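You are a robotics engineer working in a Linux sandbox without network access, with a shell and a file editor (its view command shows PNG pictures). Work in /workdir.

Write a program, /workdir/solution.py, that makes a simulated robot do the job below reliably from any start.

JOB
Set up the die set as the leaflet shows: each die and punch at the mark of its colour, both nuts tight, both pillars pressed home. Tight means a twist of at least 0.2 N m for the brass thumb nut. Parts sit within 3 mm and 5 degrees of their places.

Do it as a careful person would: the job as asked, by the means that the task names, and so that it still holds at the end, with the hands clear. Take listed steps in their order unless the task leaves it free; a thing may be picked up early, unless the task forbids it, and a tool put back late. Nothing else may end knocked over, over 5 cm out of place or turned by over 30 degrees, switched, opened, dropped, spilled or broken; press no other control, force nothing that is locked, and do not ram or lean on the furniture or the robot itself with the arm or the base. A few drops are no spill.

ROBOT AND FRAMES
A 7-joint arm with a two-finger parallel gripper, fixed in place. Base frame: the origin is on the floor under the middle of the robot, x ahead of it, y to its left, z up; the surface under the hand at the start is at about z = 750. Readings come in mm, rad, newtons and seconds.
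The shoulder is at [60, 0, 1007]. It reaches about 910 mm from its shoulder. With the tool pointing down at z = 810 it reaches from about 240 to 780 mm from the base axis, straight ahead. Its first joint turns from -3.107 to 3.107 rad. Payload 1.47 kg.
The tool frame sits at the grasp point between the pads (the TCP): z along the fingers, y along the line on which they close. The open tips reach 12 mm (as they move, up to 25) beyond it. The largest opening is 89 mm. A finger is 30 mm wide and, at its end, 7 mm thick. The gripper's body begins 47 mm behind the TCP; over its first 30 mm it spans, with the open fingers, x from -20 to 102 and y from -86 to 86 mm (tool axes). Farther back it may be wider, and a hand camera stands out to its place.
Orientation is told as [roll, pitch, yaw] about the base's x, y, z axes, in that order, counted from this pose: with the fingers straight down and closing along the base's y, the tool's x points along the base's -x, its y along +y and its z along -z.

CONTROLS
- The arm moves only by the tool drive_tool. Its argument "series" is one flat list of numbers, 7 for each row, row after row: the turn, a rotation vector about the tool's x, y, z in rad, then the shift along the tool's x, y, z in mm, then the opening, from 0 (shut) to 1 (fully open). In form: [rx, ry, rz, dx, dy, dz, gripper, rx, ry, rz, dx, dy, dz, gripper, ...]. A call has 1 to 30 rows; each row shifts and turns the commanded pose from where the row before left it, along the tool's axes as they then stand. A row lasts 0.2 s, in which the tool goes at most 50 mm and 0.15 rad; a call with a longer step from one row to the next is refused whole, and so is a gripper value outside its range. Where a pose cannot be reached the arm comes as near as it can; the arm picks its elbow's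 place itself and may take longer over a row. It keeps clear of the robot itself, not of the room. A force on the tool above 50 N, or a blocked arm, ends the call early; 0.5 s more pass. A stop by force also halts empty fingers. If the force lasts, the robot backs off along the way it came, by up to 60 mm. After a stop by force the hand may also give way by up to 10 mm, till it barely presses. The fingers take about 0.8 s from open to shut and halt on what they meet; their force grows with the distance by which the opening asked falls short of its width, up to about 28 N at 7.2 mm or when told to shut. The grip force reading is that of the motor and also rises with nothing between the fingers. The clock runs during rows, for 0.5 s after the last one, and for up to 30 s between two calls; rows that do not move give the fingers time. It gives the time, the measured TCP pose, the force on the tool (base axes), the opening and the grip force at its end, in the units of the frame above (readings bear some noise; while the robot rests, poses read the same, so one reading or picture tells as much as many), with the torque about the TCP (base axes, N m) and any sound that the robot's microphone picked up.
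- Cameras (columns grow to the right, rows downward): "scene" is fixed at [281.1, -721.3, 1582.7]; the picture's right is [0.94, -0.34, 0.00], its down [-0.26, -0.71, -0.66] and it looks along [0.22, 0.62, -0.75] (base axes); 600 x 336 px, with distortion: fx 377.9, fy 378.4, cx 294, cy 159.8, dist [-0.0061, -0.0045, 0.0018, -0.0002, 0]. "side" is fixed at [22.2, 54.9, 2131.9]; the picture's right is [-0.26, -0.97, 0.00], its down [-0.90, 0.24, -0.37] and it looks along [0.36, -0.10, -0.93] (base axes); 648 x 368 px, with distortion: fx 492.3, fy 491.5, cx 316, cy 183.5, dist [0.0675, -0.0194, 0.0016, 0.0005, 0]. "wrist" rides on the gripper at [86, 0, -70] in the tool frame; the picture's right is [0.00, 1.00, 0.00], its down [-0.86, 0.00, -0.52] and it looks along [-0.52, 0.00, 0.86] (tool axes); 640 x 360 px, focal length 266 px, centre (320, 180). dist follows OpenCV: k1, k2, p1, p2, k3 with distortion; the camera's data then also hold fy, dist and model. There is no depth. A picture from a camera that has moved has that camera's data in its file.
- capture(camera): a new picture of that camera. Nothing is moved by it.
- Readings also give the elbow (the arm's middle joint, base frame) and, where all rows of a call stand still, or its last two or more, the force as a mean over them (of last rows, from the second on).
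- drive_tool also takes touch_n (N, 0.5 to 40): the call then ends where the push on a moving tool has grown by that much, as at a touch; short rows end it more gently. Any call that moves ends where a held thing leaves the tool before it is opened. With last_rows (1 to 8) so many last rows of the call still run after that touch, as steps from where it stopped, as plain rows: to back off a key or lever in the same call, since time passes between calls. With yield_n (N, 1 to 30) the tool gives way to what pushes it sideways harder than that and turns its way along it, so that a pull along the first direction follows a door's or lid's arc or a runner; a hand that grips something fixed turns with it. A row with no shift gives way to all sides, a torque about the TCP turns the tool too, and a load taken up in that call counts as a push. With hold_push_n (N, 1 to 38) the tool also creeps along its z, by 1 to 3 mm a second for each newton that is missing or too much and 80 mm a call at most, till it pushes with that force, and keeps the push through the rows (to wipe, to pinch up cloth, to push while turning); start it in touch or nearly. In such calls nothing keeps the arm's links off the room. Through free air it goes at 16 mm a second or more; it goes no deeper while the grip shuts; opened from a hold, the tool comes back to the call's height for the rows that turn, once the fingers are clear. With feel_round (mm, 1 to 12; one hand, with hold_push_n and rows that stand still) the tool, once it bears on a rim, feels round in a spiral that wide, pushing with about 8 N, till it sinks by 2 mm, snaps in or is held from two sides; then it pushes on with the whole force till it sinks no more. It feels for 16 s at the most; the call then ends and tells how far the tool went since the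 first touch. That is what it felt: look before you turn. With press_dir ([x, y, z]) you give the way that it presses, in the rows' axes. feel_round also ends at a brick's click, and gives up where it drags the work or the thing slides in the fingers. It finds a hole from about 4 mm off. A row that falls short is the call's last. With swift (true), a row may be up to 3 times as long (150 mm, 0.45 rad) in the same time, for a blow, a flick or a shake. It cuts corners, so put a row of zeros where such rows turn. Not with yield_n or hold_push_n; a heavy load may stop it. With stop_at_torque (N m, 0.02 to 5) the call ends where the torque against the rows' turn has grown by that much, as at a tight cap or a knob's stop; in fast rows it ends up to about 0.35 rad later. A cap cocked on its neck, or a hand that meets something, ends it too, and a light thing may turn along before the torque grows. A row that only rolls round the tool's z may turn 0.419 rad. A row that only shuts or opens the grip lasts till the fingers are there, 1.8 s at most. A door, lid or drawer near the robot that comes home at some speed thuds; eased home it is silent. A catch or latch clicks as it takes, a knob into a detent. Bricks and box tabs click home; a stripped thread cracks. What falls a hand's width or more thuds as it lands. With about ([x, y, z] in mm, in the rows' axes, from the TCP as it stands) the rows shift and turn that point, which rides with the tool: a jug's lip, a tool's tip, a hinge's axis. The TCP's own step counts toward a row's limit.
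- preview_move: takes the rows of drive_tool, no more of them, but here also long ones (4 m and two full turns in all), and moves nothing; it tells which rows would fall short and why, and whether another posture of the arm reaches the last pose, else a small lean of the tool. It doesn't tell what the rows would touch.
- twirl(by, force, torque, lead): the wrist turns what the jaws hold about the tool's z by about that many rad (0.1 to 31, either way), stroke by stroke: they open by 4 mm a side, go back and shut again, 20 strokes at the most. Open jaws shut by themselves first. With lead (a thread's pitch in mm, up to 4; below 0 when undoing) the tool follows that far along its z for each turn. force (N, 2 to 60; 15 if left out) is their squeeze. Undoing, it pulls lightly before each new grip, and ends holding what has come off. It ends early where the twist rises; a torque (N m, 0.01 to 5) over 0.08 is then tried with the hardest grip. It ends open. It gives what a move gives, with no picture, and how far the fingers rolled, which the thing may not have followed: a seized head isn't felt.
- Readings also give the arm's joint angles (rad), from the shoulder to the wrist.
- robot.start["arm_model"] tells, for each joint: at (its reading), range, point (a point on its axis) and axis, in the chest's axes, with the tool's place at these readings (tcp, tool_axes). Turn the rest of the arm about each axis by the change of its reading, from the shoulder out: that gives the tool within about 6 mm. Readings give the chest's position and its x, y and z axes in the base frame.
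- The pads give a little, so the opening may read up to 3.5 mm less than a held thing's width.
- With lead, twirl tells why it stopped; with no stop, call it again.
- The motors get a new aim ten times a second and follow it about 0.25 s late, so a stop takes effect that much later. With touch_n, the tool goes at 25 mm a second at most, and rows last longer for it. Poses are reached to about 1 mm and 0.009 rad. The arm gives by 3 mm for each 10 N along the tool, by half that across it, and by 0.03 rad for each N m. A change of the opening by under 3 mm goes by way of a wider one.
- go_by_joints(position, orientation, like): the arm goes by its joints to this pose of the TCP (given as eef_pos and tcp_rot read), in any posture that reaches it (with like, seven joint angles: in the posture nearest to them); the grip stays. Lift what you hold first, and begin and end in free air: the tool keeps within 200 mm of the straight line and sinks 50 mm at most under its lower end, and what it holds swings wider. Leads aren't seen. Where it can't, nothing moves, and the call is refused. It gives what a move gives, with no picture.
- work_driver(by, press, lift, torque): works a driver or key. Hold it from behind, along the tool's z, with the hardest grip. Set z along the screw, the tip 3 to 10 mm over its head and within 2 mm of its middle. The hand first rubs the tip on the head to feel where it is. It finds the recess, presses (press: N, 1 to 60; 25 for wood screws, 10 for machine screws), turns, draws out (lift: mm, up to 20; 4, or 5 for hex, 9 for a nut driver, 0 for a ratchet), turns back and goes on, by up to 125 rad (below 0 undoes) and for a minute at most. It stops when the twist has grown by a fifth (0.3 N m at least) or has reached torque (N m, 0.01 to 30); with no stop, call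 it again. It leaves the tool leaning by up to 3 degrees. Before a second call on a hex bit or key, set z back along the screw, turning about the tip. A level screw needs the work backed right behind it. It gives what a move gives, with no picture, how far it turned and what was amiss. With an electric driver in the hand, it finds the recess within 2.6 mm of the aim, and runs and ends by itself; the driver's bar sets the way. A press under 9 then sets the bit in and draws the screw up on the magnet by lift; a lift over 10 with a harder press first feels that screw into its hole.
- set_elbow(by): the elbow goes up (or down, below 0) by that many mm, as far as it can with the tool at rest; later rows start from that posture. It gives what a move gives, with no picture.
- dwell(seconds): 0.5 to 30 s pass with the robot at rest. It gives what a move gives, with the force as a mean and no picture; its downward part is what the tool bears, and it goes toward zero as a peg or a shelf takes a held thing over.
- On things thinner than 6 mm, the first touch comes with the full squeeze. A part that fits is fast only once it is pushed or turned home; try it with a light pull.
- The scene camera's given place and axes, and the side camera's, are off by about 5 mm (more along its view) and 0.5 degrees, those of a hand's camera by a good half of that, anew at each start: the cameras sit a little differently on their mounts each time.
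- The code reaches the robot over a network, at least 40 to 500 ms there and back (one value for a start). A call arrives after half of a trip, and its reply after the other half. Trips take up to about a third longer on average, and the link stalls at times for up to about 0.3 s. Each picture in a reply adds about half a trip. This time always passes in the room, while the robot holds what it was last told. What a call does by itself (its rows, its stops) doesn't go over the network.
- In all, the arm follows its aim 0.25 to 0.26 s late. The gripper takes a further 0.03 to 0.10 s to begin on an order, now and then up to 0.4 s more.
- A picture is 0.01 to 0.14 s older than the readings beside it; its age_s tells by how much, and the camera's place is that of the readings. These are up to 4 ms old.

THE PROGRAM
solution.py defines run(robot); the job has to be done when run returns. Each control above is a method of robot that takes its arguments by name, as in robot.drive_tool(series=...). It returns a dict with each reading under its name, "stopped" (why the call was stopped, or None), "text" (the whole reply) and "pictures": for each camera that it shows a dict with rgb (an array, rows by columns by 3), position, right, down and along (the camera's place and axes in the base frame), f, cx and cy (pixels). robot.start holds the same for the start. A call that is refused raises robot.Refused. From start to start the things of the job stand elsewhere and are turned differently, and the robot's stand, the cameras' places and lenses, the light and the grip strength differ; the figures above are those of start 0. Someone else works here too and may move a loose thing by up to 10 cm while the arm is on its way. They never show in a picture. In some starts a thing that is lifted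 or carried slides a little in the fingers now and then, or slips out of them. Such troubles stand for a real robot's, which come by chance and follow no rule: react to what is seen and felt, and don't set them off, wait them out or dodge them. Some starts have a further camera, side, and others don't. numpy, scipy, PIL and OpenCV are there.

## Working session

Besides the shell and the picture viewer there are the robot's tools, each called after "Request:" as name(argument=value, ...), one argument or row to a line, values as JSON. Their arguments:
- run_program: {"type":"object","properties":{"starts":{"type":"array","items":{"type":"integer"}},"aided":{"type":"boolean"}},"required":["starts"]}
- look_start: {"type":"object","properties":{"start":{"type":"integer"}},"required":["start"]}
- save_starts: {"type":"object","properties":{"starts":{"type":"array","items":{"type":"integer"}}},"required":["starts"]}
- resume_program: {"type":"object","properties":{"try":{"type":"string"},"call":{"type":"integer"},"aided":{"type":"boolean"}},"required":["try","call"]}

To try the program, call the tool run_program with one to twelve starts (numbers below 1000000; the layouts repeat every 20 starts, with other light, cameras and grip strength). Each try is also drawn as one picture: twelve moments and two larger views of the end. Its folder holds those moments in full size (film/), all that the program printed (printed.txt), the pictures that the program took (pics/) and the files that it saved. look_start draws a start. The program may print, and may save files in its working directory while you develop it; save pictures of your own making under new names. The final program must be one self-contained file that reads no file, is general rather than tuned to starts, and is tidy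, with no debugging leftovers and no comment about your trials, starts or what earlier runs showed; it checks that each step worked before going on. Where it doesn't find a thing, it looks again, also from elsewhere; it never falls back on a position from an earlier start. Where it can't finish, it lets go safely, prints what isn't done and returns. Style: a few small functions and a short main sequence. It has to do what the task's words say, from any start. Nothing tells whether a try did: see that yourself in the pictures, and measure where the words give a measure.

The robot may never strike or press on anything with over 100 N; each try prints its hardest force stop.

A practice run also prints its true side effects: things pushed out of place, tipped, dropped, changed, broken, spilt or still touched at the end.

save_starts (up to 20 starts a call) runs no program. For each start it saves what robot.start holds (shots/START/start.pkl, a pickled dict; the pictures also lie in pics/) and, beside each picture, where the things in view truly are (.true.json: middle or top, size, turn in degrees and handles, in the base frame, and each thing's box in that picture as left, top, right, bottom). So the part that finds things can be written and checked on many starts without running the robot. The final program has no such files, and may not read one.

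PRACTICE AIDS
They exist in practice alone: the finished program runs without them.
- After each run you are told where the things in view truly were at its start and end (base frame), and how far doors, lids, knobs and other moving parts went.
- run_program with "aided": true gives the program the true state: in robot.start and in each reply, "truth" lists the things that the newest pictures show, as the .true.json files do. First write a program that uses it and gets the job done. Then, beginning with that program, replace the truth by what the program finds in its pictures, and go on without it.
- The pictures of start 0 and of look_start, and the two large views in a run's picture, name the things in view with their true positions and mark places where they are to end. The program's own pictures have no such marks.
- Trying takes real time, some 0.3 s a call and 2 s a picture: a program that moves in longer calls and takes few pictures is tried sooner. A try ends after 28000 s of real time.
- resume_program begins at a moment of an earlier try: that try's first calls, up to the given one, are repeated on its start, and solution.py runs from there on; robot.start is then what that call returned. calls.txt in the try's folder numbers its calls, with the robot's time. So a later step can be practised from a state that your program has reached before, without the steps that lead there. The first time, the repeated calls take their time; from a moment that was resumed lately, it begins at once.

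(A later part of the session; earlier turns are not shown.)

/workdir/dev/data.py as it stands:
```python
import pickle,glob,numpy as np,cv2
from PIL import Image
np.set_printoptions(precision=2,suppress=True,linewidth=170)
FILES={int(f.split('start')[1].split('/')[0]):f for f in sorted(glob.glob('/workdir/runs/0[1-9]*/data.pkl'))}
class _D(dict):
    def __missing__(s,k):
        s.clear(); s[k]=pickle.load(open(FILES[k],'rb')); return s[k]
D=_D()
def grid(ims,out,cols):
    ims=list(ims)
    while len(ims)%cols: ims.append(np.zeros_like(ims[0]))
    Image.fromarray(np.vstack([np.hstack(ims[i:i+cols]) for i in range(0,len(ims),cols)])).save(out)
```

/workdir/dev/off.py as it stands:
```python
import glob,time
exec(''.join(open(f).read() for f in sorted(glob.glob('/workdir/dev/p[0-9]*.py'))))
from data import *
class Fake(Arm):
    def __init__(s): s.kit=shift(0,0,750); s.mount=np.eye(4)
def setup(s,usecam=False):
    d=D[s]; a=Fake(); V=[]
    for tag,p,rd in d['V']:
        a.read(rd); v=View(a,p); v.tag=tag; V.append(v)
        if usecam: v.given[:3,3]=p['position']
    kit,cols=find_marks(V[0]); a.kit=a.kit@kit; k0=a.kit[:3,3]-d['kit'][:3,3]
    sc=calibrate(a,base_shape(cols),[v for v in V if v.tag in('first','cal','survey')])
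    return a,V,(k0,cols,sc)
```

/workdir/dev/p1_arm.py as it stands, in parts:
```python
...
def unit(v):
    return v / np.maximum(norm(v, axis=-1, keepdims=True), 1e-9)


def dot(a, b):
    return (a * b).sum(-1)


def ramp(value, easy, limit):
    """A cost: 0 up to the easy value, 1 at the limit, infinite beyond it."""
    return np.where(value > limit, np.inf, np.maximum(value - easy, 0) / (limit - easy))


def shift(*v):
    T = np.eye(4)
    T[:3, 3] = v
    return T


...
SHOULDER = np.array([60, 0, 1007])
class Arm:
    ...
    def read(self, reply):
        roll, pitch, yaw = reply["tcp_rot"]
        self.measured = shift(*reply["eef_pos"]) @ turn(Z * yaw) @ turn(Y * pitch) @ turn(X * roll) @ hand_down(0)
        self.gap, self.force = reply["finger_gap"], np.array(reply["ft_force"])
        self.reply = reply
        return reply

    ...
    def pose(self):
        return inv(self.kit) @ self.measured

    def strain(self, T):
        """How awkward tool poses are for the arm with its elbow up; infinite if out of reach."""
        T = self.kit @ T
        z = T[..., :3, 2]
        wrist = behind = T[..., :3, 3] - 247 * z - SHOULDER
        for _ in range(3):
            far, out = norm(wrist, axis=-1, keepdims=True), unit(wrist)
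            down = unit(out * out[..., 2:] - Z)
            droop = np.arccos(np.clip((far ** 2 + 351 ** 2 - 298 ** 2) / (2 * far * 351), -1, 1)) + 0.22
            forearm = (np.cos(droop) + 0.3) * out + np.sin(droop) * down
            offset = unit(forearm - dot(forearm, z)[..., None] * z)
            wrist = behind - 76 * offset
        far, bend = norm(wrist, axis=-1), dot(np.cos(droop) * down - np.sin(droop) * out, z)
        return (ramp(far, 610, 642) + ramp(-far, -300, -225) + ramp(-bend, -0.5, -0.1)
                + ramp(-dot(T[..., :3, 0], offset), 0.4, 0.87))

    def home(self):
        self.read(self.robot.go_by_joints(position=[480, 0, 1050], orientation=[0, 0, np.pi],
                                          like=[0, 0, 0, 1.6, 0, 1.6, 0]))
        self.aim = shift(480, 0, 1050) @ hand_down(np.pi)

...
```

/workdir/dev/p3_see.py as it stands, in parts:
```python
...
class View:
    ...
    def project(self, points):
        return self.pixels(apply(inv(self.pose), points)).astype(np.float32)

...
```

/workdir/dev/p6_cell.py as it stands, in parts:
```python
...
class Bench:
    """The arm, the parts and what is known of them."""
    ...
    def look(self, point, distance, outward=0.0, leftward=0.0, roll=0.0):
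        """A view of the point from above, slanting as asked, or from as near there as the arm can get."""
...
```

Request:
run_program(
  starts=[26,28,30,31,32,33,34,35,36,37,38,39],
  aided=true,
)

```text
start 26: the program ran to its end; ended at 276 s after 158 calls; force stops 0; side effects: none; picture: runs/014_start26/film.png
truly, at the start (base frame, mm): red die middle [531.0, 244.0, 777.0], turned -91.0 degrees; stripper sleeve middle [591.0, 200.0, 774.0], turned 48.0 degrees; red punch middle [667.0, 166.0, 771.0], turned 3.0 degrees; yellow die middle [437.0, 74.0, 762.0], turned -88.0 degrees; stripper sleeve middle [692.0, 374.0, 762.0], turned 61.0 degrees; yellow punch middle [623.0, 380.0, 764.0], turned -114.0 degrees; green die middle [602.0, 303.0, 777.0], turned -85.0 degrees; stripper sleeve middle [507.0, 162.0, 774.0], turned 73.0 degrees; green punch middle [726.0, 148.0, 788.0], turned -142.0 degrees; blue die middle [441.0, 186.0, 763.0], turned -89.0 degrees; stripper sleeve middle [643.0, 307.0, 774.0], turned -180.0 degrees; blue punch middle [657.0, 246.0, 788.0], turned 11.0 degrees; guide plate middle [524.0, -327.0, 778.0], turned -90.0 degrees; spacer ring middle [449.0, -86.0, 759.0], turned 74.0 degrees; spacer ring middle [475.0, -133.0, 771.0], turned 172.0 degrees; striker plate middle [524.0, -45.0, 791.0], turned -90.0 degrees
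truly, at the end (base frame, mm): red die middle [531.0, 244.0, 777.0], turned -91.0 degrees; stripper sleeve middle [591.0, 200.0, 774.0], turned 48.0 degrees; red punch middle [667.0, 166.0, 771.0], turned 3.0 degrees; yellow die middle [437.0, 74.0, 762.0], turned -88.0 degrees; stripper sleeve middle [692.0, 374.0, 762.0], turned 61.0 degrees; yellow punch middle [623.0, 380.0, 764.0], turned -114.0 degrees; green die middle [602.0, 303.0, 777.0], turned -85.0 degrees; stripper sleeve middle [507.0, 162.0, 774.0], turned 73.0 degrees; green punch middle [726.0, 148.0, 788.0], turned -142.0 degrees; blue die middle [441.0, 186.0, 763.0], turned -89.0 degrees; stripper sleeve middle [643.0, 307.0, 774.0], turned -180.0 degrees; blue punch middle [657.0, 246.0, 788.0], turned 11.0 degrees; guide plate middle [524.0, -327.0, 778.0], turned -90.0 degrees; spacer ring middle [449.0, -86.0, 759.0], turned 74.0 degrees; spacer ring middle [475.0, -133.0, 771.0], turned 172.0 degrees; striker plate middle [524.0, -45.0, 791.0], turned -90.0 degrees
the arm fell short [  35. -315.   70.] None [-0.176, 1.199, -0.915, 0.408, -2.463, -1.461, 2.998]

start 28: the program ran to its end; ended at 283 s after 147 calls; force stops 0; side effects: none; picture: runs/014_start28/film.png
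truly, at the start (base frame, mm): red die middle [631.0, 268.0, 777.0], turned -42.0 degrees; stripper sleeve middle [549.0, -163.0, 774.0], turned 30.0 degrees; red punch middle [651.0, 163.0, 771.0], turned -144.0 degrees; yellow die middle [554.0, 139.0, 777.0], turned 20.0 degrees; stripper sleeve middle [439.0, 138.0, 762.0], turned -132.0 degrees; yellow punch middle [697.0, 363.0, 776.0], turned 138.0 degrees; green die middle [568.0, 349.0, 777.0], turned -179.0 degrees; stripper sleeve middle [644.0, 325.0, 774.0], turned -170.0 degrees; green punch middle [740.0, 138.0, 788.0], turned 69.0 degrees; blue die middle [527.0, 210.0, 777.0], turned -90.0 degrees; stripper sleeve middle [750.0, 302.0, 774.0], turned -147.0 degrees; blue punch middle [788.0, 227.0, 776.0], turned -93.0 degrees; guide plate middle [524.0, -327.0, 778.0], turned -90.0 degrees; spacer ring middle [435.0, -8.0, 759.0], turned 74.0 degrees; spacer ring middle [661.0, -272.0, 771.0], turned 111.0 degrees; striker plate middle [457.0, -86.0, 782.0], turned 10.0 degrees
truly, at the end (base frame, mm): red die middle [631.0, 268.0, 777.0], turned -42.0 degrees; stripper sleeve middle [549.0, -163.0, 774.0], turned 30.0 degrees; red punch middle [651.0, 163.0, 771.0], turned -144.0 degrees; yellow die middle [554.0, 139.0, 777.0], turned 20.0 degrees; stripper sleeve middle [439.0, 138.0, 762.0], turned -132.0 degrees; yellow punch middle [697.0, 363.0, 776.0], turned 138.0 degrees; stripper sleeve middle [644.0, 325.0, 774.0], turned -170.0 degrees; green punch middle [740.0, 138.0, 788.0], turned 69.0 degrees; blue die middle [527.0, 210.0, 777.0], turned -90.0 degrees; stripper sleeve middle [750.0, 302.0, 774.0], turned -147.0 degrees; blue punch middle [788.0, 227.0, 776.0], turned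 -93.0 degrees; guide plate middle [524.0, -327.0, 778.0], turned -90.0 degrees; spacer ring middle [435.0, -8.0, 759.0], turned 74.0 degrees; spacer ring middle [661.0, -272.0, 771.0], turned 111.0 degrees; striker plate middle [457.0, -86.0, 782.0], turned 10.0 degrees; brass thumb nut middle [607.0, -357.0, 769.0], turned -90.0 degrees
the arm fell short [  35. -315.   70.] None [-0.185, 1.213, -1.049, 0.424, -2.358, -1.48, 2.981]
the arm fell short [  18 -412    7] None [-0.113, 1.295, -1.548, 0.534, -1.895, -1.536, 2.864]

start 30: the program did not end by itself; ended at 189 s after 120 calls; force stops 0; side effects: none; picture: runs/014_start30/film.png
truly, at the start (base frame, mm): red die middle [527.0, 265.0, 777.0], turned -90.0 degrees; stripper sleeve middle [782.0, 245.0, 762.0], turned -46.0 degrees; red punch middle [734.0, 242.0, 771.0], turned -170.0 degrees; yellow die middle [474.0, 184.0, 777.0], turned -36.0 degrees; stripper sleeve middle [438.0, 364.0, 762.0], turned -66.0 degrees; yellow punch middle [655.0, 327.0, 788.0], turned -49.0 degrees; green die middle [435.0, 310.0, 765.0], turned 52.0 degrees; stripper sleeve middle [539.0, 344.0, 774.0], turned -79.0 degrees; green punch middle [652.0, 143.0, 788.0], turned 174.0 degrees; blue die middle [446.0, 260.0, 763.0], turned -92.0 degrees; stripper sleeve middle [607.0, 381.0, 760.0], turned -4.0 degrees; blue punch middle [647.0, 278.0, 788.0], turned -1.0 degrees; guide plate middle [524.0, -327.0, 778.0], turned -90.0 degrees; spacer ring middle [746.0, -288.0, 771.0], turned -12.0 degrees; spacer ring middle [432.0, -335.0, 759.0], turned 88.0 degrees; striker plate middle [425.0, 3.0, 780.0], turned -42.0 degrees
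truly, at the end (base frame, mm): red die middle [527.0, 265.0, 777.0], turned -90.0 degrees; stripper sleeve middle [782.0, 245.0, 762.0], turned -46.0 degrees; red punch middle [734.0, 242.0, 771.0], turned -170.0 degrees; yellow die middle [474.0, 184.0, 777.0], turned -36.0 degrees; stripper sleeve middle [438.0, 364.0, 762.0], turned -66.0 degrees; yellow punch middle [655.0, 327.0, 788.0], turned -49.0 degrees; green die middle [435.0, 310.0, 765.0], turned 52.0 degrees; stripper sleeve middle [539.0, 344.0, 774.0], turned -79.0 degrees; blue die middle [446.0, 260.0, 763.0], turned -92.0 degrees; stripper sleeve middle [607.0, 381.0, 760.0], turned -4.0 degrees; blue punch middle [647.0, 278.0, 788.0], turned -1.0 degrees; guide plate middle [524.0, -327.0, 778.0], turned -90.0 degrees; spacer ring middle [746.0, -288.0, 771.0], turned -12.0 degrees; spacer ring middle [432.0, -335.0, 759.0], turned 88.0 degrees; striker plate middle [425.0, 3.0, 780.0], turned -42.0 degrees; brass thumb nut middle [607.0, -357.0, 769.0], turned -90.0 degrees

start 31: the program ran to its end; ended at 244 s after 155 calls; force stops 0; side effects: none; picture: runs/014_start31/film.png
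truly, at the start (base frame, mm): red die middle [648.0, 194.0, 777.0], turned 77.0 degrees; stripper sleeve middle [577.0, 254.0, 774.0], turned -46.0 degrees; red punch middle [728.0, 122.0, 771.0], turned -171.0 degrees; yellow die middle [435.0, 71.0, 762.0], turned 88.0 degrees; stripper sleeve middle [468.0, 14.0, 774.0], turned 55.0 degrees; yellow punch middle [687.0, 328.0, 776.0], turned -61.0 degrees; green die middle [510.0, 258.0, 777.0], turned 116.0 degrees; stripper sleeve middle [469.0, -77.0, 774.0], turned -126.0 degrees; green punch middle [735.0, 50.0, 788.0], turned -88.0 degrees; blue die middle [547.0, 95.0, 777.0], turned 93.0 degrees; stripper sleeve middle [573.0, 324.0, 762.0], turned -146.0 degrees; blue punch middle [697.0, 215.0, 788.0], turned -90.0 degrees; guide plate middle [524.0, -377.0, 778.0], turned -90.0 degrees; spacer ring middle [739.0, -149.0, 771.0], turned -147.0 degrees; spacer ring middle [584.0, -249.0, 771.0], turned -87.0 degrees; striker plate middle [524.0, -95.0, 791.0], turned -90.0 degrees
truly, at the end (base frame, mm): red die middle [648.0, 194.0, 777.0], turned 77.0 degrees; stripper sleeve middle [577.0, 254.0, 774.0], turned -46.0 degrees; red punch middle [728.0, 122.0, 771.0], turned -171.0 degrees; yellow die middle [435.0, 71.0, 762.0], turned 88.0 degrees; stripper sleeve middle [468.0, 14.0, 774.0], turned 55.0 degrees; yellow punch middle [687.0, 328.0, 776.0], turned -61.0 degrees; green die middle [510.0, 258.0, 777.0], turned 116.0 degrees; stripper sleeve middle [469.0, -77.0, 774.0], turned -126.0 degrees; green punch middle [735.0, 50.0, 788.0], turned -88.0 degrees; blue die middle [547.0, 95.0, 777.0], turned 93.0 degrees; stripper sleeve middle [573.0, 324.0, 762.0], turned -146.0 degrees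; blue punch middle [697.0, 215.0, 788.0], turned -90.0 degrees; guide plate middle [524.0, -377.0, 778.0], turned -90.0 degrees; spacer ring middle [739.0, -149.0, 771.0], turned -147.0 degrees; spacer ring middle [584.0, -249.0, 771.0], turned -87.0 degrees; striker plate middle [524.0, -95.0, 791.0], turned -90.0 degrees

start 32: the program ran to its end; ended at 287 s after 182 calls; force stops 0; side effects: none; picture: runs/014_start32/film.png
truly, at the start (base frame, mm): red die middle [527.0, 315.0, 777.0], turned -90.0 degrees; stripper sleeve middle [784.0, 333.0, 760.0], turned -94.0 degrees; red punch middle [660.0, 270.0, 771.0], turned 4.0 degrees; yellow die middle [446.0, 240.0, 765.0], turned -65.0 degrees; stripper sleeve middle [585.0, -38.0, 774.0], turned -1.0 degrees; yellow punch middle [584.0, 371.0, 788.0], turned -105.0 degrees; green die middle [439.0, 335.0, 762.0], turned 89.0 degrees; stripper sleeve middle [663.0, 434.0, 760.0], turned 10.0 degrees; green punch middle [697.0, 205.0, 788.0], turned -90.0 degrees; blue die middle [545.0, 275.0, 777.0], turned 95.0 degrees; stripper sleeve middle [487.0, 207.0, 774.0], turned -5.0 degrees; blue punch middle [697.0, 315.0, 788.0], turned -90.0 degrees; guide plate middle [524.0, -277.0, 778.0], turned -90.0 degrees; spacer ring middle [576.0, -129.0, 771.0], turned -74.0 degrees; spacer ring middle [427.0, -293.0, 759.0], turned -22.0 degrees; striker plate middle [524.0, 5.0, 791.0], turned -90.0 degrees
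truly, at the end (base frame, mm): red die middle [527.0, 315.0, 777.0], turned -90.0 degrees; stripper sleeve middle [784.0, 333.0, 760.0], turned -94.0 degrees; red punch middle [660.0, 270.0, 771.0], turned 4.0 degrees; yellow die middle [446.0, 240.0, 765.0], turned -65.0 degrees; stripper sleeve middle [585.0, -38.0, 774.0], turned -1.0 degrees; yellow punch middle [584.0, 371.0, 788.0], turned -105.0 degrees; green die middle [439.0, 335.0, 762.0], turned 89.0 degrees; stripper sleeve middle [663.0, 434.0, 760.0], turned 10.0 degrees; green punch middle [697.0, 205.0, 788.0], turned -90.0 degrees; blue die middle [545.0, 275.0, 777.0], turned 95.0 degrees; stripper sleeve middle [487.0, 207.0, 774.0], turned -5.0 degrees; blue punch middle [697.0, 315.0, 788.0], turned -90.0 degrees; guide plate middle [524.0, -277.0, 778.0], turned -90.0 degrees; spacer ring middle [576.0, -129.0, 771.0], turned -74.0 degrees; spacer ring middle [427.0, -293.0, 759.0], turned -22.0 degrees; striker plate middle [524.0, 5.0, 791.0], turned -90.0 degrees

start 33: the program did not end by itself; ended at 155 s after 93 calls; force stops 0; side effects: none; picture: runs/014_start33/film.png
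truly, at the start (base frame, mm): red die middle [527.0, 265.0, 777.0], turned -90.0 degrees; stripper sleeve middle [450.0, 106.0, 762.0], turned 16.0 degrees; red punch middle [633.0, 206.0, 771.0], turned 104.0 degrees; yellow die middle [527.0, 155.0, 777.0], turned -90.0 degrees; stripper sleeve middle [441.0, -21.0, 762.0], turned 142.0 degrees; yellow punch middle [556.0, 314.0, 788.0], turned 12.0 degrees; green die middle [486.0, 297.0, 777.0], turned 85.0 degrees; stripper sleeve middle [671.0, 377.0, 762.0], turned 23.0 degrees; green punch middle [697.0, 155.0, 788.0], turned -90.0 degrees; blue die middle [424.0, 247.0, 765.0], turned 156.0 degrees; stripper sleeve middle [486.0, 378.0, 762.0], turned -100.0 degrees; blue punch middle [697.0, 265.0, 788.0], turned -90.0 degrees; guide plate middle [524.0, -327.0, 778.0], turned -90.0 degrees; spacer ring middle [750.0, -299.0, 771.0], turned -137.0 degrees; spacer ring middle [470.0, -302.0, 771.0], turned 167.0 degrees; striker plate middle [524.0, -45.0, 791.0], turned -90.0 degrees
truly, at the end (base frame, mm): red die middle [527.0, 265.0, 777.0], turned -90.0 degrees; stripper sleeve middle [450.0, 106.0, 762.0], turned 16.0 degrees; red punch middle [633.0, 206.0, 771.0], turned 104.0 degrees; yellow die middle [527.0, 155.0, 777.0], turned -90.0 degrees; stripper sleeve middle [441.0, -21.0, 762.0], turned 142.0 degrees; yellow punch middle [556.0, 314.0, 788.0], turned 12.0 degrees; green die middle [486.0, 297.0, 777.0], turned 85.0 degrees; stripper sleeve middle [671.0, 377.0, 762.0], turned 23.0 degrees; green punch middle [697.0, 155.0, 788.0], turned -90.0 degrees; blue die middle [424.0, 247.0, 765.0], turned 156.0 degrees; stripper sleeve middle [486.0, 378.0, 762.0], turned -100.0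 degrees; blue punch middle [697.0, 265.0, 788.0], turned -90.0 degrees; guide plate middle [524.0, -327.0, 778.0], turned -90.0 degrees; spacer ring middle [750.0, -299.0, 771.0], turned -137.0 degrees; spacer ring middle [470.0, -302.0, 771.0], turned 167.0 degrees; striker plate middle [524.0, -45.0, 791.0], turned -90.0 degrees

start 34: the program ran to its end; ended at 280 s after 159 calls; force stops 0; side effects: none; picture: runs/014_start34/film.png
truly, at the start (base frame, mm): red die middle [515.0, 325.0, 777.0], turned -104.0 degrees; stripper sleeve middle [426.0, 125.0, 762.0], turned -107.0 degrees; red punch middle [737.0, 250.0, 771.0], turned -169.0 degrees; yellow die middle [433.0, 205.0, 763.0], turned 90.0 degrees; stripper sleeve middle [752.0, 371.0, 774.0], turned -43.0 degrees; yellow punch middle [590.0, 416.0, 776.0], turned 31.0 degrees; green die middle [523.0, 390.0, 777.0], turned -65.0 degrees; stripper sleeve middle [450.0, 301.0, 760.0], turned -90.0 degrees; green punch middle [738.0, 191.0, 788.0], turned 21.0 degrees; blue die middle [553.0, 271.0, 777.0], turned -138.0 degrees; stripper sleeve middle [427.0, 286.0, 762.0], turned -174.0 degrees; blue punch middle [669.0, 309.0, 788.0], turned -63.0 degrees; guide plate middle [524.0, -277.0, 778.0], turned -90.0 degrees; spacer ring middle [441.0, -114.0, 759.0], turned -93.0 degrees; spacer ring middle [654.0, -267.0, 771.0], turned 81.0 degrees; striker plate middle [444.0, -11.0, 781.0], turned -12.0 degrees
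truly, at the end (base frame, mm): red die middle [515.0, 325.0, 777.0], turned -104.0 degrees; stripper sleeve middle [426.0, 125.0, 762.0], turned -107.0 degrees; red punch middle [737.0, 250.0, 771.0], turned -169.0 degrees; yellow die middle [433.0, 205.0, 763.0], turned 90.0 degrees; stripper sleeve middle [752.0, 371.0, 774.0], turned -43.0 degrees; yellow punch middle [590.0, 416.0, 776.0], turned 31.0 degrees; green die middle [523.0, 390.0, 777.0], turned -65.0 degrees; stripper sleeve middle [450.0, 301.0, 760.0], turned -90.0 degrees; green punch middle [738.0, 191.0, 788.0], turned 21.0 degrees; blue die middle [553.0, 271.0, 777.0], turned -138.0 degrees; stripper sleeve middle [427.0, 286.0, 762.0], turned -174.0 degrees; blue punch middle [669.0, 309.0, 788.0], turned -63.0 degrees; guide plate middle [524.0, -277.0, 778.0], turned -90.0 degrees; spacer ring middle [441.0, -114.0, 759.0], turned -93.0 degrees; spacer ring middle [654.0, -267.0, 771.0], turned 81.0 degrees; striker plate middle [444.0, -11.0, 781.0], turned -12.0 degrees

start 35: the program ran to its end; ended at 305 s after 171 calls; force stops 0; side effects: none; picture: runs/014_start35/film.png
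truly, at the start (base frame, mm): red die middle [527.0, 215.0, 777.0], turned -90.0 degrees; stripper sleeve middle [581.0, -89.0, 774.0], turned 76.0 degrees; red punch middle [697.0, 160.0, 788.0], turned -90.0 degrees; yellow die middle [436.0, 81.0, 763.0], turned -89.0 degrees; stripper sleeve middle [475.0, 163.0, 774.0], turned 16.0 degrees; yellow punch middle [728.0, 274.0, 788.0], turned -44.0 degrees; green die middle [435.0, 249.0, 762.0], turned -89.0 degrees; stripper sleeve middle [448.0, 297.0, 760.0], turned 88.0 degrees; green punch middle [674.0, 120.0, 788.0], turned 7.0 degrees; blue die middle [427.0, 163.0, 765.0], turned 159.0 degrees; stripper sleeve middle [544.0, 261.0, 774.0], turned -44.0 degrees; blue punch middle [673.0, 204.0, 788.0], turned -137.0 degrees; guide plate middle [524.0, -377.0, 778.0], turned -90.0 degrees; spacer ring middle [683.0, -287.0, 771.0], turned 145.0 degrees; spacer ring middle [455.0, -159.0, 759.0], turned -36.0 degrees; striker plate middle [524.0, -95.0, 791.0], turned -90.0 degrees
truly, at the end (base frame, mm): red die middle [527.0, 215.0, 777.0], turned -90.0 degrees; stripper sleeve middle [581.0, -89.0, 774.0], turned 76.0 degrees; red punch middle [697.0, 160.0, 788.0], turned -90.0 degrees; yellow die middle [436.0, 81.0, 763.0], turned -89.0 degrees; stripper sleeve middle [475.0, 163.0, 774.0], turned 16.0 degrees; yellow punch middle [728.0, 274.0, 788.0], turned -44.0 degrees; green die middle [435.0, 249.0, 762.0], turned -89.0 degrees; stripper sleeve middle [448.0, 297.0, 760.0], turned 88.0 degrees; green punch middle [674.0, 120.0, 788.0], turned 7.0 degrees; blue die middle [427.0, 163.0, 765.0], turned 159.0 degrees; stripper sleeve middle [544.0, 261.0, 774.0], turned -44.0 degrees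; blue punch middle [673.0, 204.0, 788.0], turned -137.0 degrees; guide plate middle [524.0, -377.0, 778.0], turned -90.0 degrees; spacer ring middle [683.0, -287.0, 771.0], turned 145.0 degrees; spacer ring middle [455.0, -159.0, 759.0], turned -36.0 degrees; striker plate middle [524.0, -95.0, 791.0], turned -90.0 degrees

start 36: the program ran to its end; ended at 251 s after 158 calls; force stops 0; side effects: none; picture: runs/014_start36/film.png
truly, at the start (base frame, mm): red die middle [527.0, 265.0, 777.0], turned -90.0 degrees; stripper sleeve middle [476.0, -38.0, 774.0], turned -102.0 degrees; red punch middle [697.0, 210.0, 788.0], turned -90.0 degrees; yellow die middle [430.0, 162.0, 765.0], turned 23.0 degrees; stripper sleeve middle [775.0, 334.0, 762.0], turned 152.0 degrees; yellow punch middle [620.0, 331.0, 788.0], turned 41.0 degrees; green die middle [450.0, 283.0, 765.0], turned -156.0 degrees; stripper sleeve middle [575.0, 134.0, 774.0], turned -88.0 degrees; green punch middle [675.0, 132.0, 788.0], turned -61.0 degrees; blue die middle [552.0, 212.0, 777.0], turned 90.0 degrees; stripper sleeve middle [667.0, 379.0, 760.0], turned 4.0 degrees; blue punch middle [697.0, 265.0, 788.0], turned -90.0 degrees; guide plate middle [524.0, -327.0, 778.0], turned -90.0 degrees; spacer ring middle [772.0, -308.0, 759.0], turned -168.0 degrees; spacer ring middle [659.0, -275.0, 771.0], turned 5.0 degrees; striker plate middle [524.0, -45.0, 791.0], turned -90.0 degrees
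truly, at the end (base frame, mm): red die middle [527.0, 265.0, 777.0], turned -90.0 degrees; stripper sleeve middle [476.0, -38.0, 774.0], turned -102.0 degrees; red punch middle [697.0, 210.0, 788.0], turned -90.0 degrees; yellow die middle [430.0, 162.0, 765.0], turned 23.0 degrees; stripper sleeve middle [775.0, 334.0, 762.0], turned 152.0 degrees; yellow punch middle [620.0, 331.0, 788.0], turned 41.0 degrees; green die middle [450.0, 283.0, 765.0], turned -156.0 degrees; stripper sleeve middle [575.0, 134.0, 774.0], turned -88.0 degrees; green punch middle [675.0, 132.0, 788.0], turned -61.0 degrees; blue die middle [552.0, 212.0, 777.0], turned 90.0 degrees; stripper sleeve middle [667.0, 379.0, 760.0], turned 4.0 degrees; blue punch middle [697.0, 265.0, 788.0], turned -90.0 degrees; guide plate middle [524.0, -327.0, 778.0], turned -90.0 degrees; spacer ring middle [772.0, -308.0, 759.0], turned -168.0 degrees; spacer ring middle [659.0, -275.0, 771.0], turned 5.0 degrees; striker plate middle [524.0, -45.0, 791.0], turned -90.0 degrees

start 37: the program ran to its end; ended at 251 s after 159 calls; force stops 0; side effects: none; picture: runs/014_start37/film.png
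truly, at the start (base frame, mm): red die middle [570.0, 367.0, 777.0], turned -179.0 degrees; stripper sleeve middle [440.0, 205.0, 762.0], turned -175.0 degrees; red punch middle [735.0, 323.0, 771.0], turned 17.0 degrees; yellow die middle [558.0, 243.0, 777.0], turned 110.0 degrees; stripper sleeve middle [483.0, 265.0, 774.0], turned 24.0 degrees; yellow punch middle [744.0, 488.0, 776.0], turned -165.0 degrees; green die middle [498.0, 449.0, 777.0], turned 100.0 degrees; stripper sleeve middle [611.0, 447.0, 774.0], turned -49.0 degrees; green punch middle [725.0, 233.0, 788.0], turned 110.0 degrees; blue die middle [527.0, 310.0, 777.0], turned -90.0 degrees; stripper sleeve middle [440.0, 411.0, 762.0], turned 56.0 degrees; blue punch middle [770.0, 386.0, 776.0], turned -128.0 degrees; guide plate middle [524.0, -227.0, 778.0], turned -90.0 degrees; spacer ring middle [772.0, -160.0, 759.0], turned 90.0 degrees; spacer ring middle [444.0, -165.0, 759.0], turned -135.0 degrees; striker plate middle [444.0, 59.0, 781.0], turned -5.0 degrees
truly, at the end (base frame, mm): red die middle [570.0, 367.0, 777.0], turned -179.0 degrees; stripper sleeve middle [440.0, 205.0, 762.0], turned -175.0 degrees; red punch middle [735.0, 323.0, 771.0], turned 17.0 degrees; yellow die middle [558.0, 243.0, 777.0], turned 110.0 degrees; stripper sleeve middle [483.0, 265.0, 774.0], turned 24.0 degrees; yellow punch middle [744.0, 488.0, 776.0], turned -165.0 degrees; green die middle [498.0, 449.0, 777.0], turned 100.0 degrees; stripper sleeve middle [611.0, 447.0, 774.0], turned -49.0 degrees; green punch middle [725.0, 233.0, 788.0], turned 110.0 degrees; blue die middle [527.0, 310.0, 777.0], turned -90.0 degrees; stripper sleeve middle [440.0, 411.0, 762.0], turned 56.0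 degrees; blue punch middle [770.0, 386.0, 776.0], turned -128.0 degrees; guide plate middle [524.0, -227.0, 778.0], turned -90.0 degrees; spacer ring middle [772.0, -160.0, 759.0], turned 90.0 degrees; spacer ring middle [444.0, -165.0, 759.0], turned -135.0 degrees; striker plate middle [444.0, 59.0, 781.0], turned -5.0 degrees

start 38: the program ran to its end; ended at 257 s after 161 calls; force stops 0; side effects: none; picture: runs/014_start38/film.png
truly, at the start (base frame, mm): red die middle [527.0, 315.0, 777.0], turned -90.0 degrees; stripper sleeve middle [449.0, 409.0, 762.0], turned -69.0 degrees; red punch middle [763.0, 292.0, 765.0], turned -110.0 degrees; yellow die middle [589.0, 210.0, 777.0], turned 22.0 degrees; stripper sleeve middle [746.0, 24.0, 774.0], turned 22.0 degrees; yellow punch middle [656.0, 429.0, 776.0], turned 78.0 degrees; green die middle [432.0, 363.0, 763.0], turned 91.0 degrees; stripper sleeve middle [563.0, 106.0, 774.0], turned -56.0 degrees; green punch middle [697.0, 205.0, 788.0], turned -90.0 degrees; blue die middle [545.0, 270.0, 777.0], turned 112.0 degrees; stripper sleeve middle [751.0, 421.0, 762.0], turned 72.0 degrees; blue punch middle [751.0, 342.0, 788.0], turned -58.0 degrees; guide plate middle [524.0, -277.0, 778.0], turned -90.0 degrees; spacer ring middle [453.0, -145.0, 759.0], turned 90.0 degrees; spacer ring middle [533.0, -114.0, 771.0], turned -119.0 degrees; striker plate middle [456.0, 153.0, 781.0], turned -84.0 degrees
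truly, at the end (base frame, mm): red die middle [527.0, 315.0, 777.0], turned -90.0 degrees; stripper sleeve middle [449.0, 409.0, 762.0], turned -69.0 degrees; red punch middle [763.0, 292.0, 765.0], turned -110.0 degrees; yellow die middle [589.0, 210.0, 777.0], turned 22.0 degrees; stripper sleeve middle [746.0, 24.0, 774.0], turned 22.0 degrees; yellow punch middle [656.0, 429.0, 776.0], turned 78.0 degrees; green die middle [432.0, 363.0, 763.0], turned 91.0 degrees; stripper sleeve middle [563.0, 106.0, 774.0], turned -56.0 degrees; green punch middle [697.0, 205.0, 788.0], turned -90.0 degrees; blue die middle [545.0, 270.0, 777.0], turned 112.0 degrees; stripper sleeve middle [751.0, 421.0, 762.0], turned 72.0 degrees; blue punch middle [751.0, 342.0, 788.0], turned -58.0 degrees; guide plate middle [524.0, -277.0, 778.0], turned -90.0 degrees; spacer ring middle [453.0, -145.0, 759.0], turned 90.0 degrees; spacer ring middle [533.0, -114.0, 771.0], turned -119.0 degrees; striker plate middle [456.0, 153.0, 781.0], turned -84.0 degrees

start 39: the program ran to its end; ended at 221 s after 149 calls; force stops 0; side effects: none; picture: runs/014_start39/film.png
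truly, at the start (base frame, mm): red die middle [500.0, 331.0, 777.0], turned 152.0 degrees; stripper sleeve middle [579.0, 175.0, 774.0], turned 162.0 degrees; red punch middle [647.0, 268.0, 771.0], turned -10.0 degrees; yellow die middle [528.0, 181.0, 777.0], turned -48.0 degrees; stripper sleeve middle [443.0, 301.0, 762.0], turned 12.0 degrees; yellow punch middle [741.0, 367.0, 788.0], turned 11.0 degrees; green die middle [627.0, 428.0, 765.0], turned -45.0 degrees; stripper sleeve middle [568.0, 333.0, 774.0], turned 35.0 degrees; green punch middle [670.0, 212.0, 788.0], turned 99.0 degrees; blue die middle [565.0, 244.0, 777.0], turned -117.0 degrees; stripper sleeve middle [569.0, 388.0, 774.0], turned 141.0 degrees; blue punch middle [720.0, 303.0, 788.0], turned 113.0 degrees; guide plate middle [524.0, -277.0, 778.0], turned -90.0 degrees; spacer ring middle [780.0, -216.0, 759.0], turned -148.0 degrees; spacer ring middle [655.0, -219.0, 771.0], turned -117.0 degrees; striker plate middle [444.0, 2.0, 777.0], turned 91.0 degrees
truly, at the end (base frame, mm): red die middle [500.0, 331.0, 777.0], turned 152.0 degrees; stripper sleeve middle [579.0, 175.0, 774.0], turned 162.0 degrees; red punch middle [647.0, 268.0, 771.0], turned -10.0 degrees; yellow die middle [528.0, 181.0, 777.0], turned -48.0 degrees; stripper sleeve middle [443.0, 301.0, 762.0], turned 12.0 degrees; yellow punch middle [741.0, 367.0, 788.0], turned 11.0 degrees; green die middle [627.0, 428.0, 765.0], turned -45.0 degrees; stripper sleeve middle [568.0, 333.0, 774.0], turned 35.0 degrees; green punch middle [670.0, 212.0, 788.0], turned 99.0 degrees; blue die middle [565.0, 244.0, 777.0], turned -117.0 degrees; stripper sleeve middle [569.0, 388.0, 774.0], turned 141.0 degrees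; blue punch middle [720.0, 303.0, 788.0], turned 113.0 degrees; guide plate middle [524.0, -277.0, 778.0], turned -90.0 degrees; spacer ring middle [780.0, -216.0, 759.0], turned -148.0 degrees; spacer ring middle [655.0, -219.0, 771.0], turned -117.0 degrees; striker plate middle [444.0, 2.0, 777.0], turned 91.0 degrees
```

```bash
cd /workdir && cat runs/014_start30/printed.txt runs/014_start33/printed.txt | tail -30; tail -5 runs/014_start30/calls.txt | cut -c1-400; tail -4 runs/014_start33/calls.txt | cut -c1-400; ls runs/014_start30 runs/014_start33
```

```text
116 180.5 s drive_tool
117 180.7 s capture
118 185.9 s drive_tool
119 187.6 s set_elbow
120 188.8 s drive_tool
90 149.9 s capture
91 152.6 s drive_tool
92 153.7 s set_elbow
93 155.2 s drive_tool
runs/014_start30:
calls.txt
film
film.png
log.txt
pics
printed.txt
solution.py

runs/014_start33:
calls.txt
film
film.png
log.txt
pics
printed.txt
solution.py
```

```bash
cd /workdir && dmesg 2>/dev/null | tail -5; cat > tmp/j.py <<'E'
import sys; sys.path.insert(0,'dev')
from off import *
for s in (26,28):
    d=D[s]; a=Fake(); a.kit=d['kit']
    for t,p,r in d['V'][21:]:
        a.read(r); print(s,a.pose[:3,3].round(),a.pose[:3,2],np.array(r['joint angles']),a.strain(a.pose).round(2))
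E
python3 tmp/j.py
```

```text
26 [-54. 242. 121.] [ 0.37 -0.34 -0.87] [ 0.36  0.39  0.14  1.9  -0.78  0.83  0.67] 0.0
26 [-59. 194. 119.] [ 0.43  0.12 -0.9 ] [-0.07  0.24  0.32  2.26 -0.27  0.21  0.2 ] 0.76
26 [-27. 153. 118.] [ 0.15  0.48 -0.87] [-0.43  0.45  0.54  1.92  0.43  0.69 -0.45] 0.0
26 [-268.  165.  115.] [ 0.26 -0.38 -0.89] [ 0.39 -0.21  0.19  2.63 -0.63  0.81  0.76] 0.19
26 [-247.  116.  128.] [ 0.07  0.01 -1.  ] [ 0.4  -0.28 -0.2   2.62 -0.09  0.73  0.07] 0.12
26 [-253.   65.  114.] [ 0.1   0.45 -0.89] [ 0.13 -0.24 -0.31  2.66  0.6   0.78 -0.72] 0.29
26 [-104.  439.  114.] [ 0.46 -0.2  -0.87] [ 0.68  0.56  0.16  1.66 -0.78  0.89  0.62] 0.0
26 [-94. 388. 113.] [ 0.37  0.25 -0.89] [ 0.23  0.4   0.36  2.05 -0.42  0.27  0.31] 0.65
26 [-50. 361. 113.] [-0.01  0.51 -0.86] [-0.01  0.6   0.48  1.7   0.35  0.73 -0.37] 0.0
26 [-272.  257.  116.] [ 0.35 -0.3  -0.89] [ 0.4  -0.11  0.37  2.52 -0.64  0.78  0.71] 0.0
26 [-250.  216.  128.] [ 0.14  0.07 -0.99] [ 0.43 -0.23  0.02  2.61  0.01  0.6  -0.01] 0.06
26 [-231.  173.  115.] [-0.03  0.46 -0.89] [ 0.47 -0.1  -0.34  2.52  0.65  0.8  -0.72] 0.0
26 [-149. -215.  128.] [-0.03 -0.5  -0.87] [ 0.14  0.24 -0.54  2.14 -0.59  0.71  0.6 ] 0.0
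26 [-212. -229.  131.] [ 0.49 -0.35 -0.8 ] [-0.02  0.03 -0.83  2.49 -1.53 -0.15  1.36] inf
26 [-205. -292.  126.] [ 0.46  0.19 -0.87] [-0.74  0.68 -0.37  1.53 -2.27 -1.08  2.34] 0.0
26 [-241.   15.  111.] [ 0.08 -0.46 -0.89] [ 1.31  0.78 -1.42  2.11 -2.72 -0.81  2.99] 0.13
26 [-237.  -34.  125.] [ 0.06 -0.01 -1.  ] [ 0.45  0.3  -0.8   2.03 -2.85 -0.85  2.85] 0.0
26 [-259.  -79.  110.] [ 0.27  0.38 -0.89] [-0.43  0.31 -0.37  2.16 -2.38 -0.93  2.12] 0.13
26 [-217.  -26.  118.] [ 0.12 -0.49 -0.87] [ 1.19  0.76 -1.39  2.07 -2.77 -0.74  3.05] 0.08
26 [-221.  -77.  134.] [ 0.15 -0.05 -0.99] [ 0.17  0.25 -0.57  2.   -2.94 -0.78  2.94] 0.0
26 [-246. -118.  120.] [ 0.39  0.32 -0.87] [-0.41  0.32 -0.49  2.15 -2.25 -0.93  2.03] 0.11
26 [-179.   53.  140.] [ 0.22 -0.45 -0.87] [ 1.29  0.77 -1.36  1.93 -2.78 -0.82  3.03] 0.0
26 [-184.    6.  150.] [ 0.26 -0.02 -0.97] [ 0.76  0.29 -1.03  2.01 -2.73 -0.75  2.75] 0.0
26 [-190.  -43.  138.] [ 0.31  0.4  -0.86] [-0.12  0.38 -0.55  2.02 -2.24 -1.01  2.1 ] 0.0
28 [-68. 239. 117.] [ 0.37 -0.33 -0.87] [ 0.41  0.36  0.09  1.96 -0.77  0.8   0.68] 0.0
28 [-75. 189. 119.] [ 0.43  0.12 -0.9 ] [-0.01  0.18  0.26  2.33 -0.18  0.18  0.13] 0.8
28 [-42. 148. 120.] [ 0.15  0.48 -0.86] [-0.48  0.41  0.57  1.99  0.46  0.68 -0.49] 0.0
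28 [-166.  219.  124.] [ 0.37 -0.33 -0.87] [ 0.12  0.07  0.43  2.32 -0.81  0.78  0.8 ] 0.05
28 [-161.  168.  132.] [ 0.34  0.09 -0.94] [ 0.07 -0.1   0.21  2.56  0.04  0.33 -0.03] 0.45
28 [-140.  126.  126.] [ 0.14  0.48 -0.87] [ 0.03  0.07 -0.03  2.32  0.78  0.76 -0.76] 0.03
28 [-31. 426. 125.] [ 0.44 -0.24 -0.87] [ 0.83  0.72 -0.16  1.4  -0.5   0.9   0.41] 0.0
28 [-22. 377. 126.] [ 0.39  0.22 -0.89] [ 0.41  0.5   0.12  1.82 -0.14  0.36  0.1 ] 0.37
28 [ 20. 345. 124.] [ 0.02  0.5  -0.87] [ 0.22  0.73  0.14  1.38  0.52  0.9  -0.41] 0.0
28 [-147. -216.  124.] [-0.02 -0.5  -0.87] [ 0.24  0.27 -0.64  2.15 -0.55  0.68  0.57] 0.0
28 [-212. -230.  130.] [ 0.5  -0.35 -0.8 ] [ 0.13  0.04 -0.99  2.49 -1.51 -0.18  1.34] inf
28 [-204. -293.  126.] [ 0.46  0.19 -0.87] [-0.62  0.71 -0.55  1.54 -2.15 -1.14  2.27] 0.0
28 [-263.   86.  109.] [ 0.17 -0.43 -0.89] [ 1.59  0.76 -1.46  2.19 -2.74 -0.79  3.01] 0.38
28 [-252.   39.  125.] [ 0.07 -0.   -1.  ] [ 0.83  0.25 -0.97  2.13 -2.85 -0.83  2.84] 0.26
28 [-266.   -9.  110.] [ 0.19  0.42 -0.89] [-0.06  0.28 -0.59  2.26 -2.33 -0.95  2.02] 0.4
28 [ -26. -164.  118.] [ 0.07 -0.5  -0.87] [ 0.1   1.32 -1.25  0.61 -2.42 -1.3   3.07] 0.0
28 [ -64. -199.  120.] [ 0.4  -0.18 -0.9 ] [-0.08  0.67 -0.59  1.49 -2.52 -0.68  2.67] 0.66
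28 [ -64. -251.  117.] [ 0.42  0.27 -0.87] [-0.6   1.17 -0.43  0.65 -2.2  -1.34  2.67] 0.0
28 [-233.   15.  132.] [ 0.09 -0.45 -0.89] [ 1.29  0.73 -1.41  2.06 -2.81 -0.85  3.04] 0.0
28 [-240.  -34.  145.] [ 0.16 -0.03 -0.99] [ 0.84  0.26 -1.23  2.12 -2.76 -0.81  2.75] 0.22
28 [-251.  -80.  134.] [ 0.28  0.38 -0.88] [-0.05  0.36 -0.79  2.13 -2.28 -1.07  2.06] 0.0
```

```bash
cd /workdir && cat > tmp/j.py <<'E'
import sys; sys.path.insert(0,'dev')
from off import *
d=D[26]; a=Fake(); a.kit=d['kit']
t,p,r=d['V'][21+13]; a.read(r); print(t,a.pose)
print([float(a.strain(shift(0,0,z)@a.pose).round(2)) for z in range(-50,120,10)])
b=Bench.__new__(Bench); b.arm=a; b.parts=[]
b.travel=lambda T,room: print(T,a.strain(T)); b.snap=lambda:None
b.look(np.array(t[1:]),200,-.5,0)
E
python3 tmp/j.py
```

```text
('close', np.float64(-137.7), np.float64(-281.8), np.float64(28.0)) [[   0.65   -0.58    0.49 -211.6 ]
 [  -0.46   -0.82   -0.35 -228.9 ]
 [   0.6     0.     -0.8   131.  ]
 [   0.      0.      0.      1.  ]]
[inf, inf, 1.41, 1.34, inf, inf, inf, inf, inf, inf, inf, inf, inf, 1.12, 0.98, 0.84, 0.69]
[[   0.65   -0.58    0.5  -210.94]
 [  -0.46   -0.82   -0.35 -230.25]
 [   0.61   -0.     -0.8   131.11]
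 [   0.      0.      0.      1.  ]] inf
```

```bash
cd /workdir && python3 - <<'E'
s=open('dev/p1_arm.py').read()
old=s[s.index('        wrist = behind ='):s.index('    def home')]
new='''        behind = T[..., :3, 3] - 247 * z - SHOULDER
        forearm, bend = behind * (1, 1, 0), 1
        for _ in range(3):
            offset = unit(forearm - dot(forearm, z)[..., None] * z)
            wrist = behind - 76 * offset
            far, out = norm(wrist, axis=-1, keepdims=True), unit(wrist)
            down = unit(out * out[..., 2:] - Z)
            droop = np.arccos(np.clip((far ** 2 + 351 ** 2 - 298 ** 2) / (2 * far * 351), -1, 1)) + 0.22
            forearm = (np.cos(droop) + 0.3) * out + np.sin(droop) * down
            bend = np.minimum(bend, dot(np.cos(droop) * down - np.sin(droop) * out, z))
        return (ramp(far[..., 0], 610, 642) + ramp(-far[..., 0], -300, -225) + ramp(-bend, -0.55, -0.15)
                + ramp(-dot(T[..., :3, 0], offset), 0.4, 0.87))

'''
open('dev/p1_arm.py','w').write(s.replace(old,new))
E
python3 tmp/j.py | tail -6
cat > tmp/j2.py <<'E'
import sys; sys.path.insert(0,'dev')
from off import *
R=[]
for s in FILES:
    if s in (26,28): continue
    d=D[s]; a=Fake(); a.kit=d['kit']
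    for t,p,r in d['V']:
        a.read(r); R.append([a.strain(a.pose),*r['joint angles']])
R=np.array(R); print(len(R)); print(R[np.argsort(R[:,6])][:14]); print(R[np.argsort(-R[:,0])][:14]); print(R[np.argsort(R[:,4])][:4])
E
python3 tmp/j2.py
cat > tmp/v2.py <<'E'
import sys; sys.path.insert(0,'dev')
from off import *
ims=[]
for s in (27,37,36,26):
    a,V,_=setup(s)
    for v in V:
        if v.tag[0]=='close' and (v.tag[2]<-100 or v.tag[2]>400) and v.tag[3]<26:
            c=v.project(np.array([v.tag[1:]],float))[0]; k=2; r=50
            ims.append(cv2.warpAffine(v.rgb,np.array([[k,0,-(c[0]-r)*k],[0,k,-(c[1]-r)*k]],float),(2*r*k,2*r*k),flags=cv2.INTER_CUBIC).clip(0,255).astype(np.uint8))
grid(ims,'tmp/a.png',9)
E
python3 tmp/v2.py
```

```text
 [   0.      0.      0.      1.  ]]
[inf, inf, inf, inf, inf, inf, inf, inf, inf, inf, inf, inf, inf, inf, 1.1, 0.96, 0.82]
[[   0.77   -0.58    0.29 -183.62]
 [  -0.54   -0.82   -0.2  -249.48]
 [   0.35   -0.     -0.94  132.5 ]
 [   0.      0.      0.      1.  ]] 0.5136313021779084
732
[[  inf -0.29  0.03 -0.56  2.5  -1.46 -0.15  1.28]
 [  inf  1.14  0.09 -0.42  2.3   0.81 -0.1  -0.69]
 [  inf  0.68  0.41 -0.06  1.98  0.78 -0.09 -0.68]
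 [  inf  0.06 -0.14 -0.13  2.71 -0.36 -0.08  0.29]
 [  inf  0.03 -0.15 -0.2   2.71 -0.39 -0.07  0.3 ]
 [  inf -0.04 -0.12 -0.23  2.67 -0.49 -0.07  0.4 ]
 [  inf -0.01 -0.12 -0.23  2.68 -0.34 -0.07  0.27]
 [  inf  0.18 -0.14 -0.15  2.71 -0.32 -0.07  0.26]
 [  inf  0.12 -0.15 -0.19  2.71 -0.35 -0.07  0.27]
 [  inf  0.01 -0.13 -0.27  2.68 -0.43 -0.07  0.34]
 [  inf  1.15 -0.41 -0.76  2.58 -1.25  0.13  0.98]
 [ 0.93  0.12 -0.   -0.12  2.5  -0.01  0.18  0.01]
 [ 0.93  0.11  0.01 -0.02  2.49  0.01  0.18 -0.01]
 [ 0.92  0.04 -0.01 -0.11  2.5  -0.02  0.18  0.02]]
[[  inf  1.14 -0.87 -1.47  2.27 -1.74  0.66  1.15]
 [  inf  0.64 -1.5  -0.96  3.13 -1.55  0.88  0.85]
 [  inf -0.01 -0.12 -0.23  2.68 -0.34 -0.07  0.27]
 [  inf  0.73 -0.79 -1.32  2.39 -1.67  0.59  1.15]
 [  inf  1.96  1.32 -2.32  2.79  1.05  1.31 -0.81]
 [  inf  0.68  0.41 -0.06  1.98  0.78 -0.09 -0.68]
 [  inf  1.14  0.09 -0.42  2.3   0.81 -0.1  -0.69]
 [  inf  2.17  1.55 -1.98  2.57  1.89  1.29 -0.99]
 [  inf  1.58 -0.54 -0.95  2.58 -1.46  0.27  1.12]
 [  inf  1.22 -1.48 -0.98  3.16 -1.56  0.84  0.85]
 [  inf  1.21 -1.23 -1.4   2.21 -1.89  0.98  1.04]
 [  inf -0.04 -0.12 -0.23  2.67 -0.49 -0.07  0.4 ]
 [  inf  0.76 -1.2  -1.23  2.5  -1.78  0.96  1.08]
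 [  inf  1.2  -1.2  -1.38  2.28 -1.86  0.95  1.06]]
[[ 0.02  1.2   1.64 -1.82  1.02  1.4   1.36 -0.31]
 [ 0.    0.3   1.63 -1.83  1.03  1.4   1.38 -0.32]
 [ 0.    0.78  1.36 -1.43  1.04  1.84  1.61 -0.58]
 [ 0.17  0.93  0.99 -0.27  1.05 -0.42  0.78  0.37]]
```

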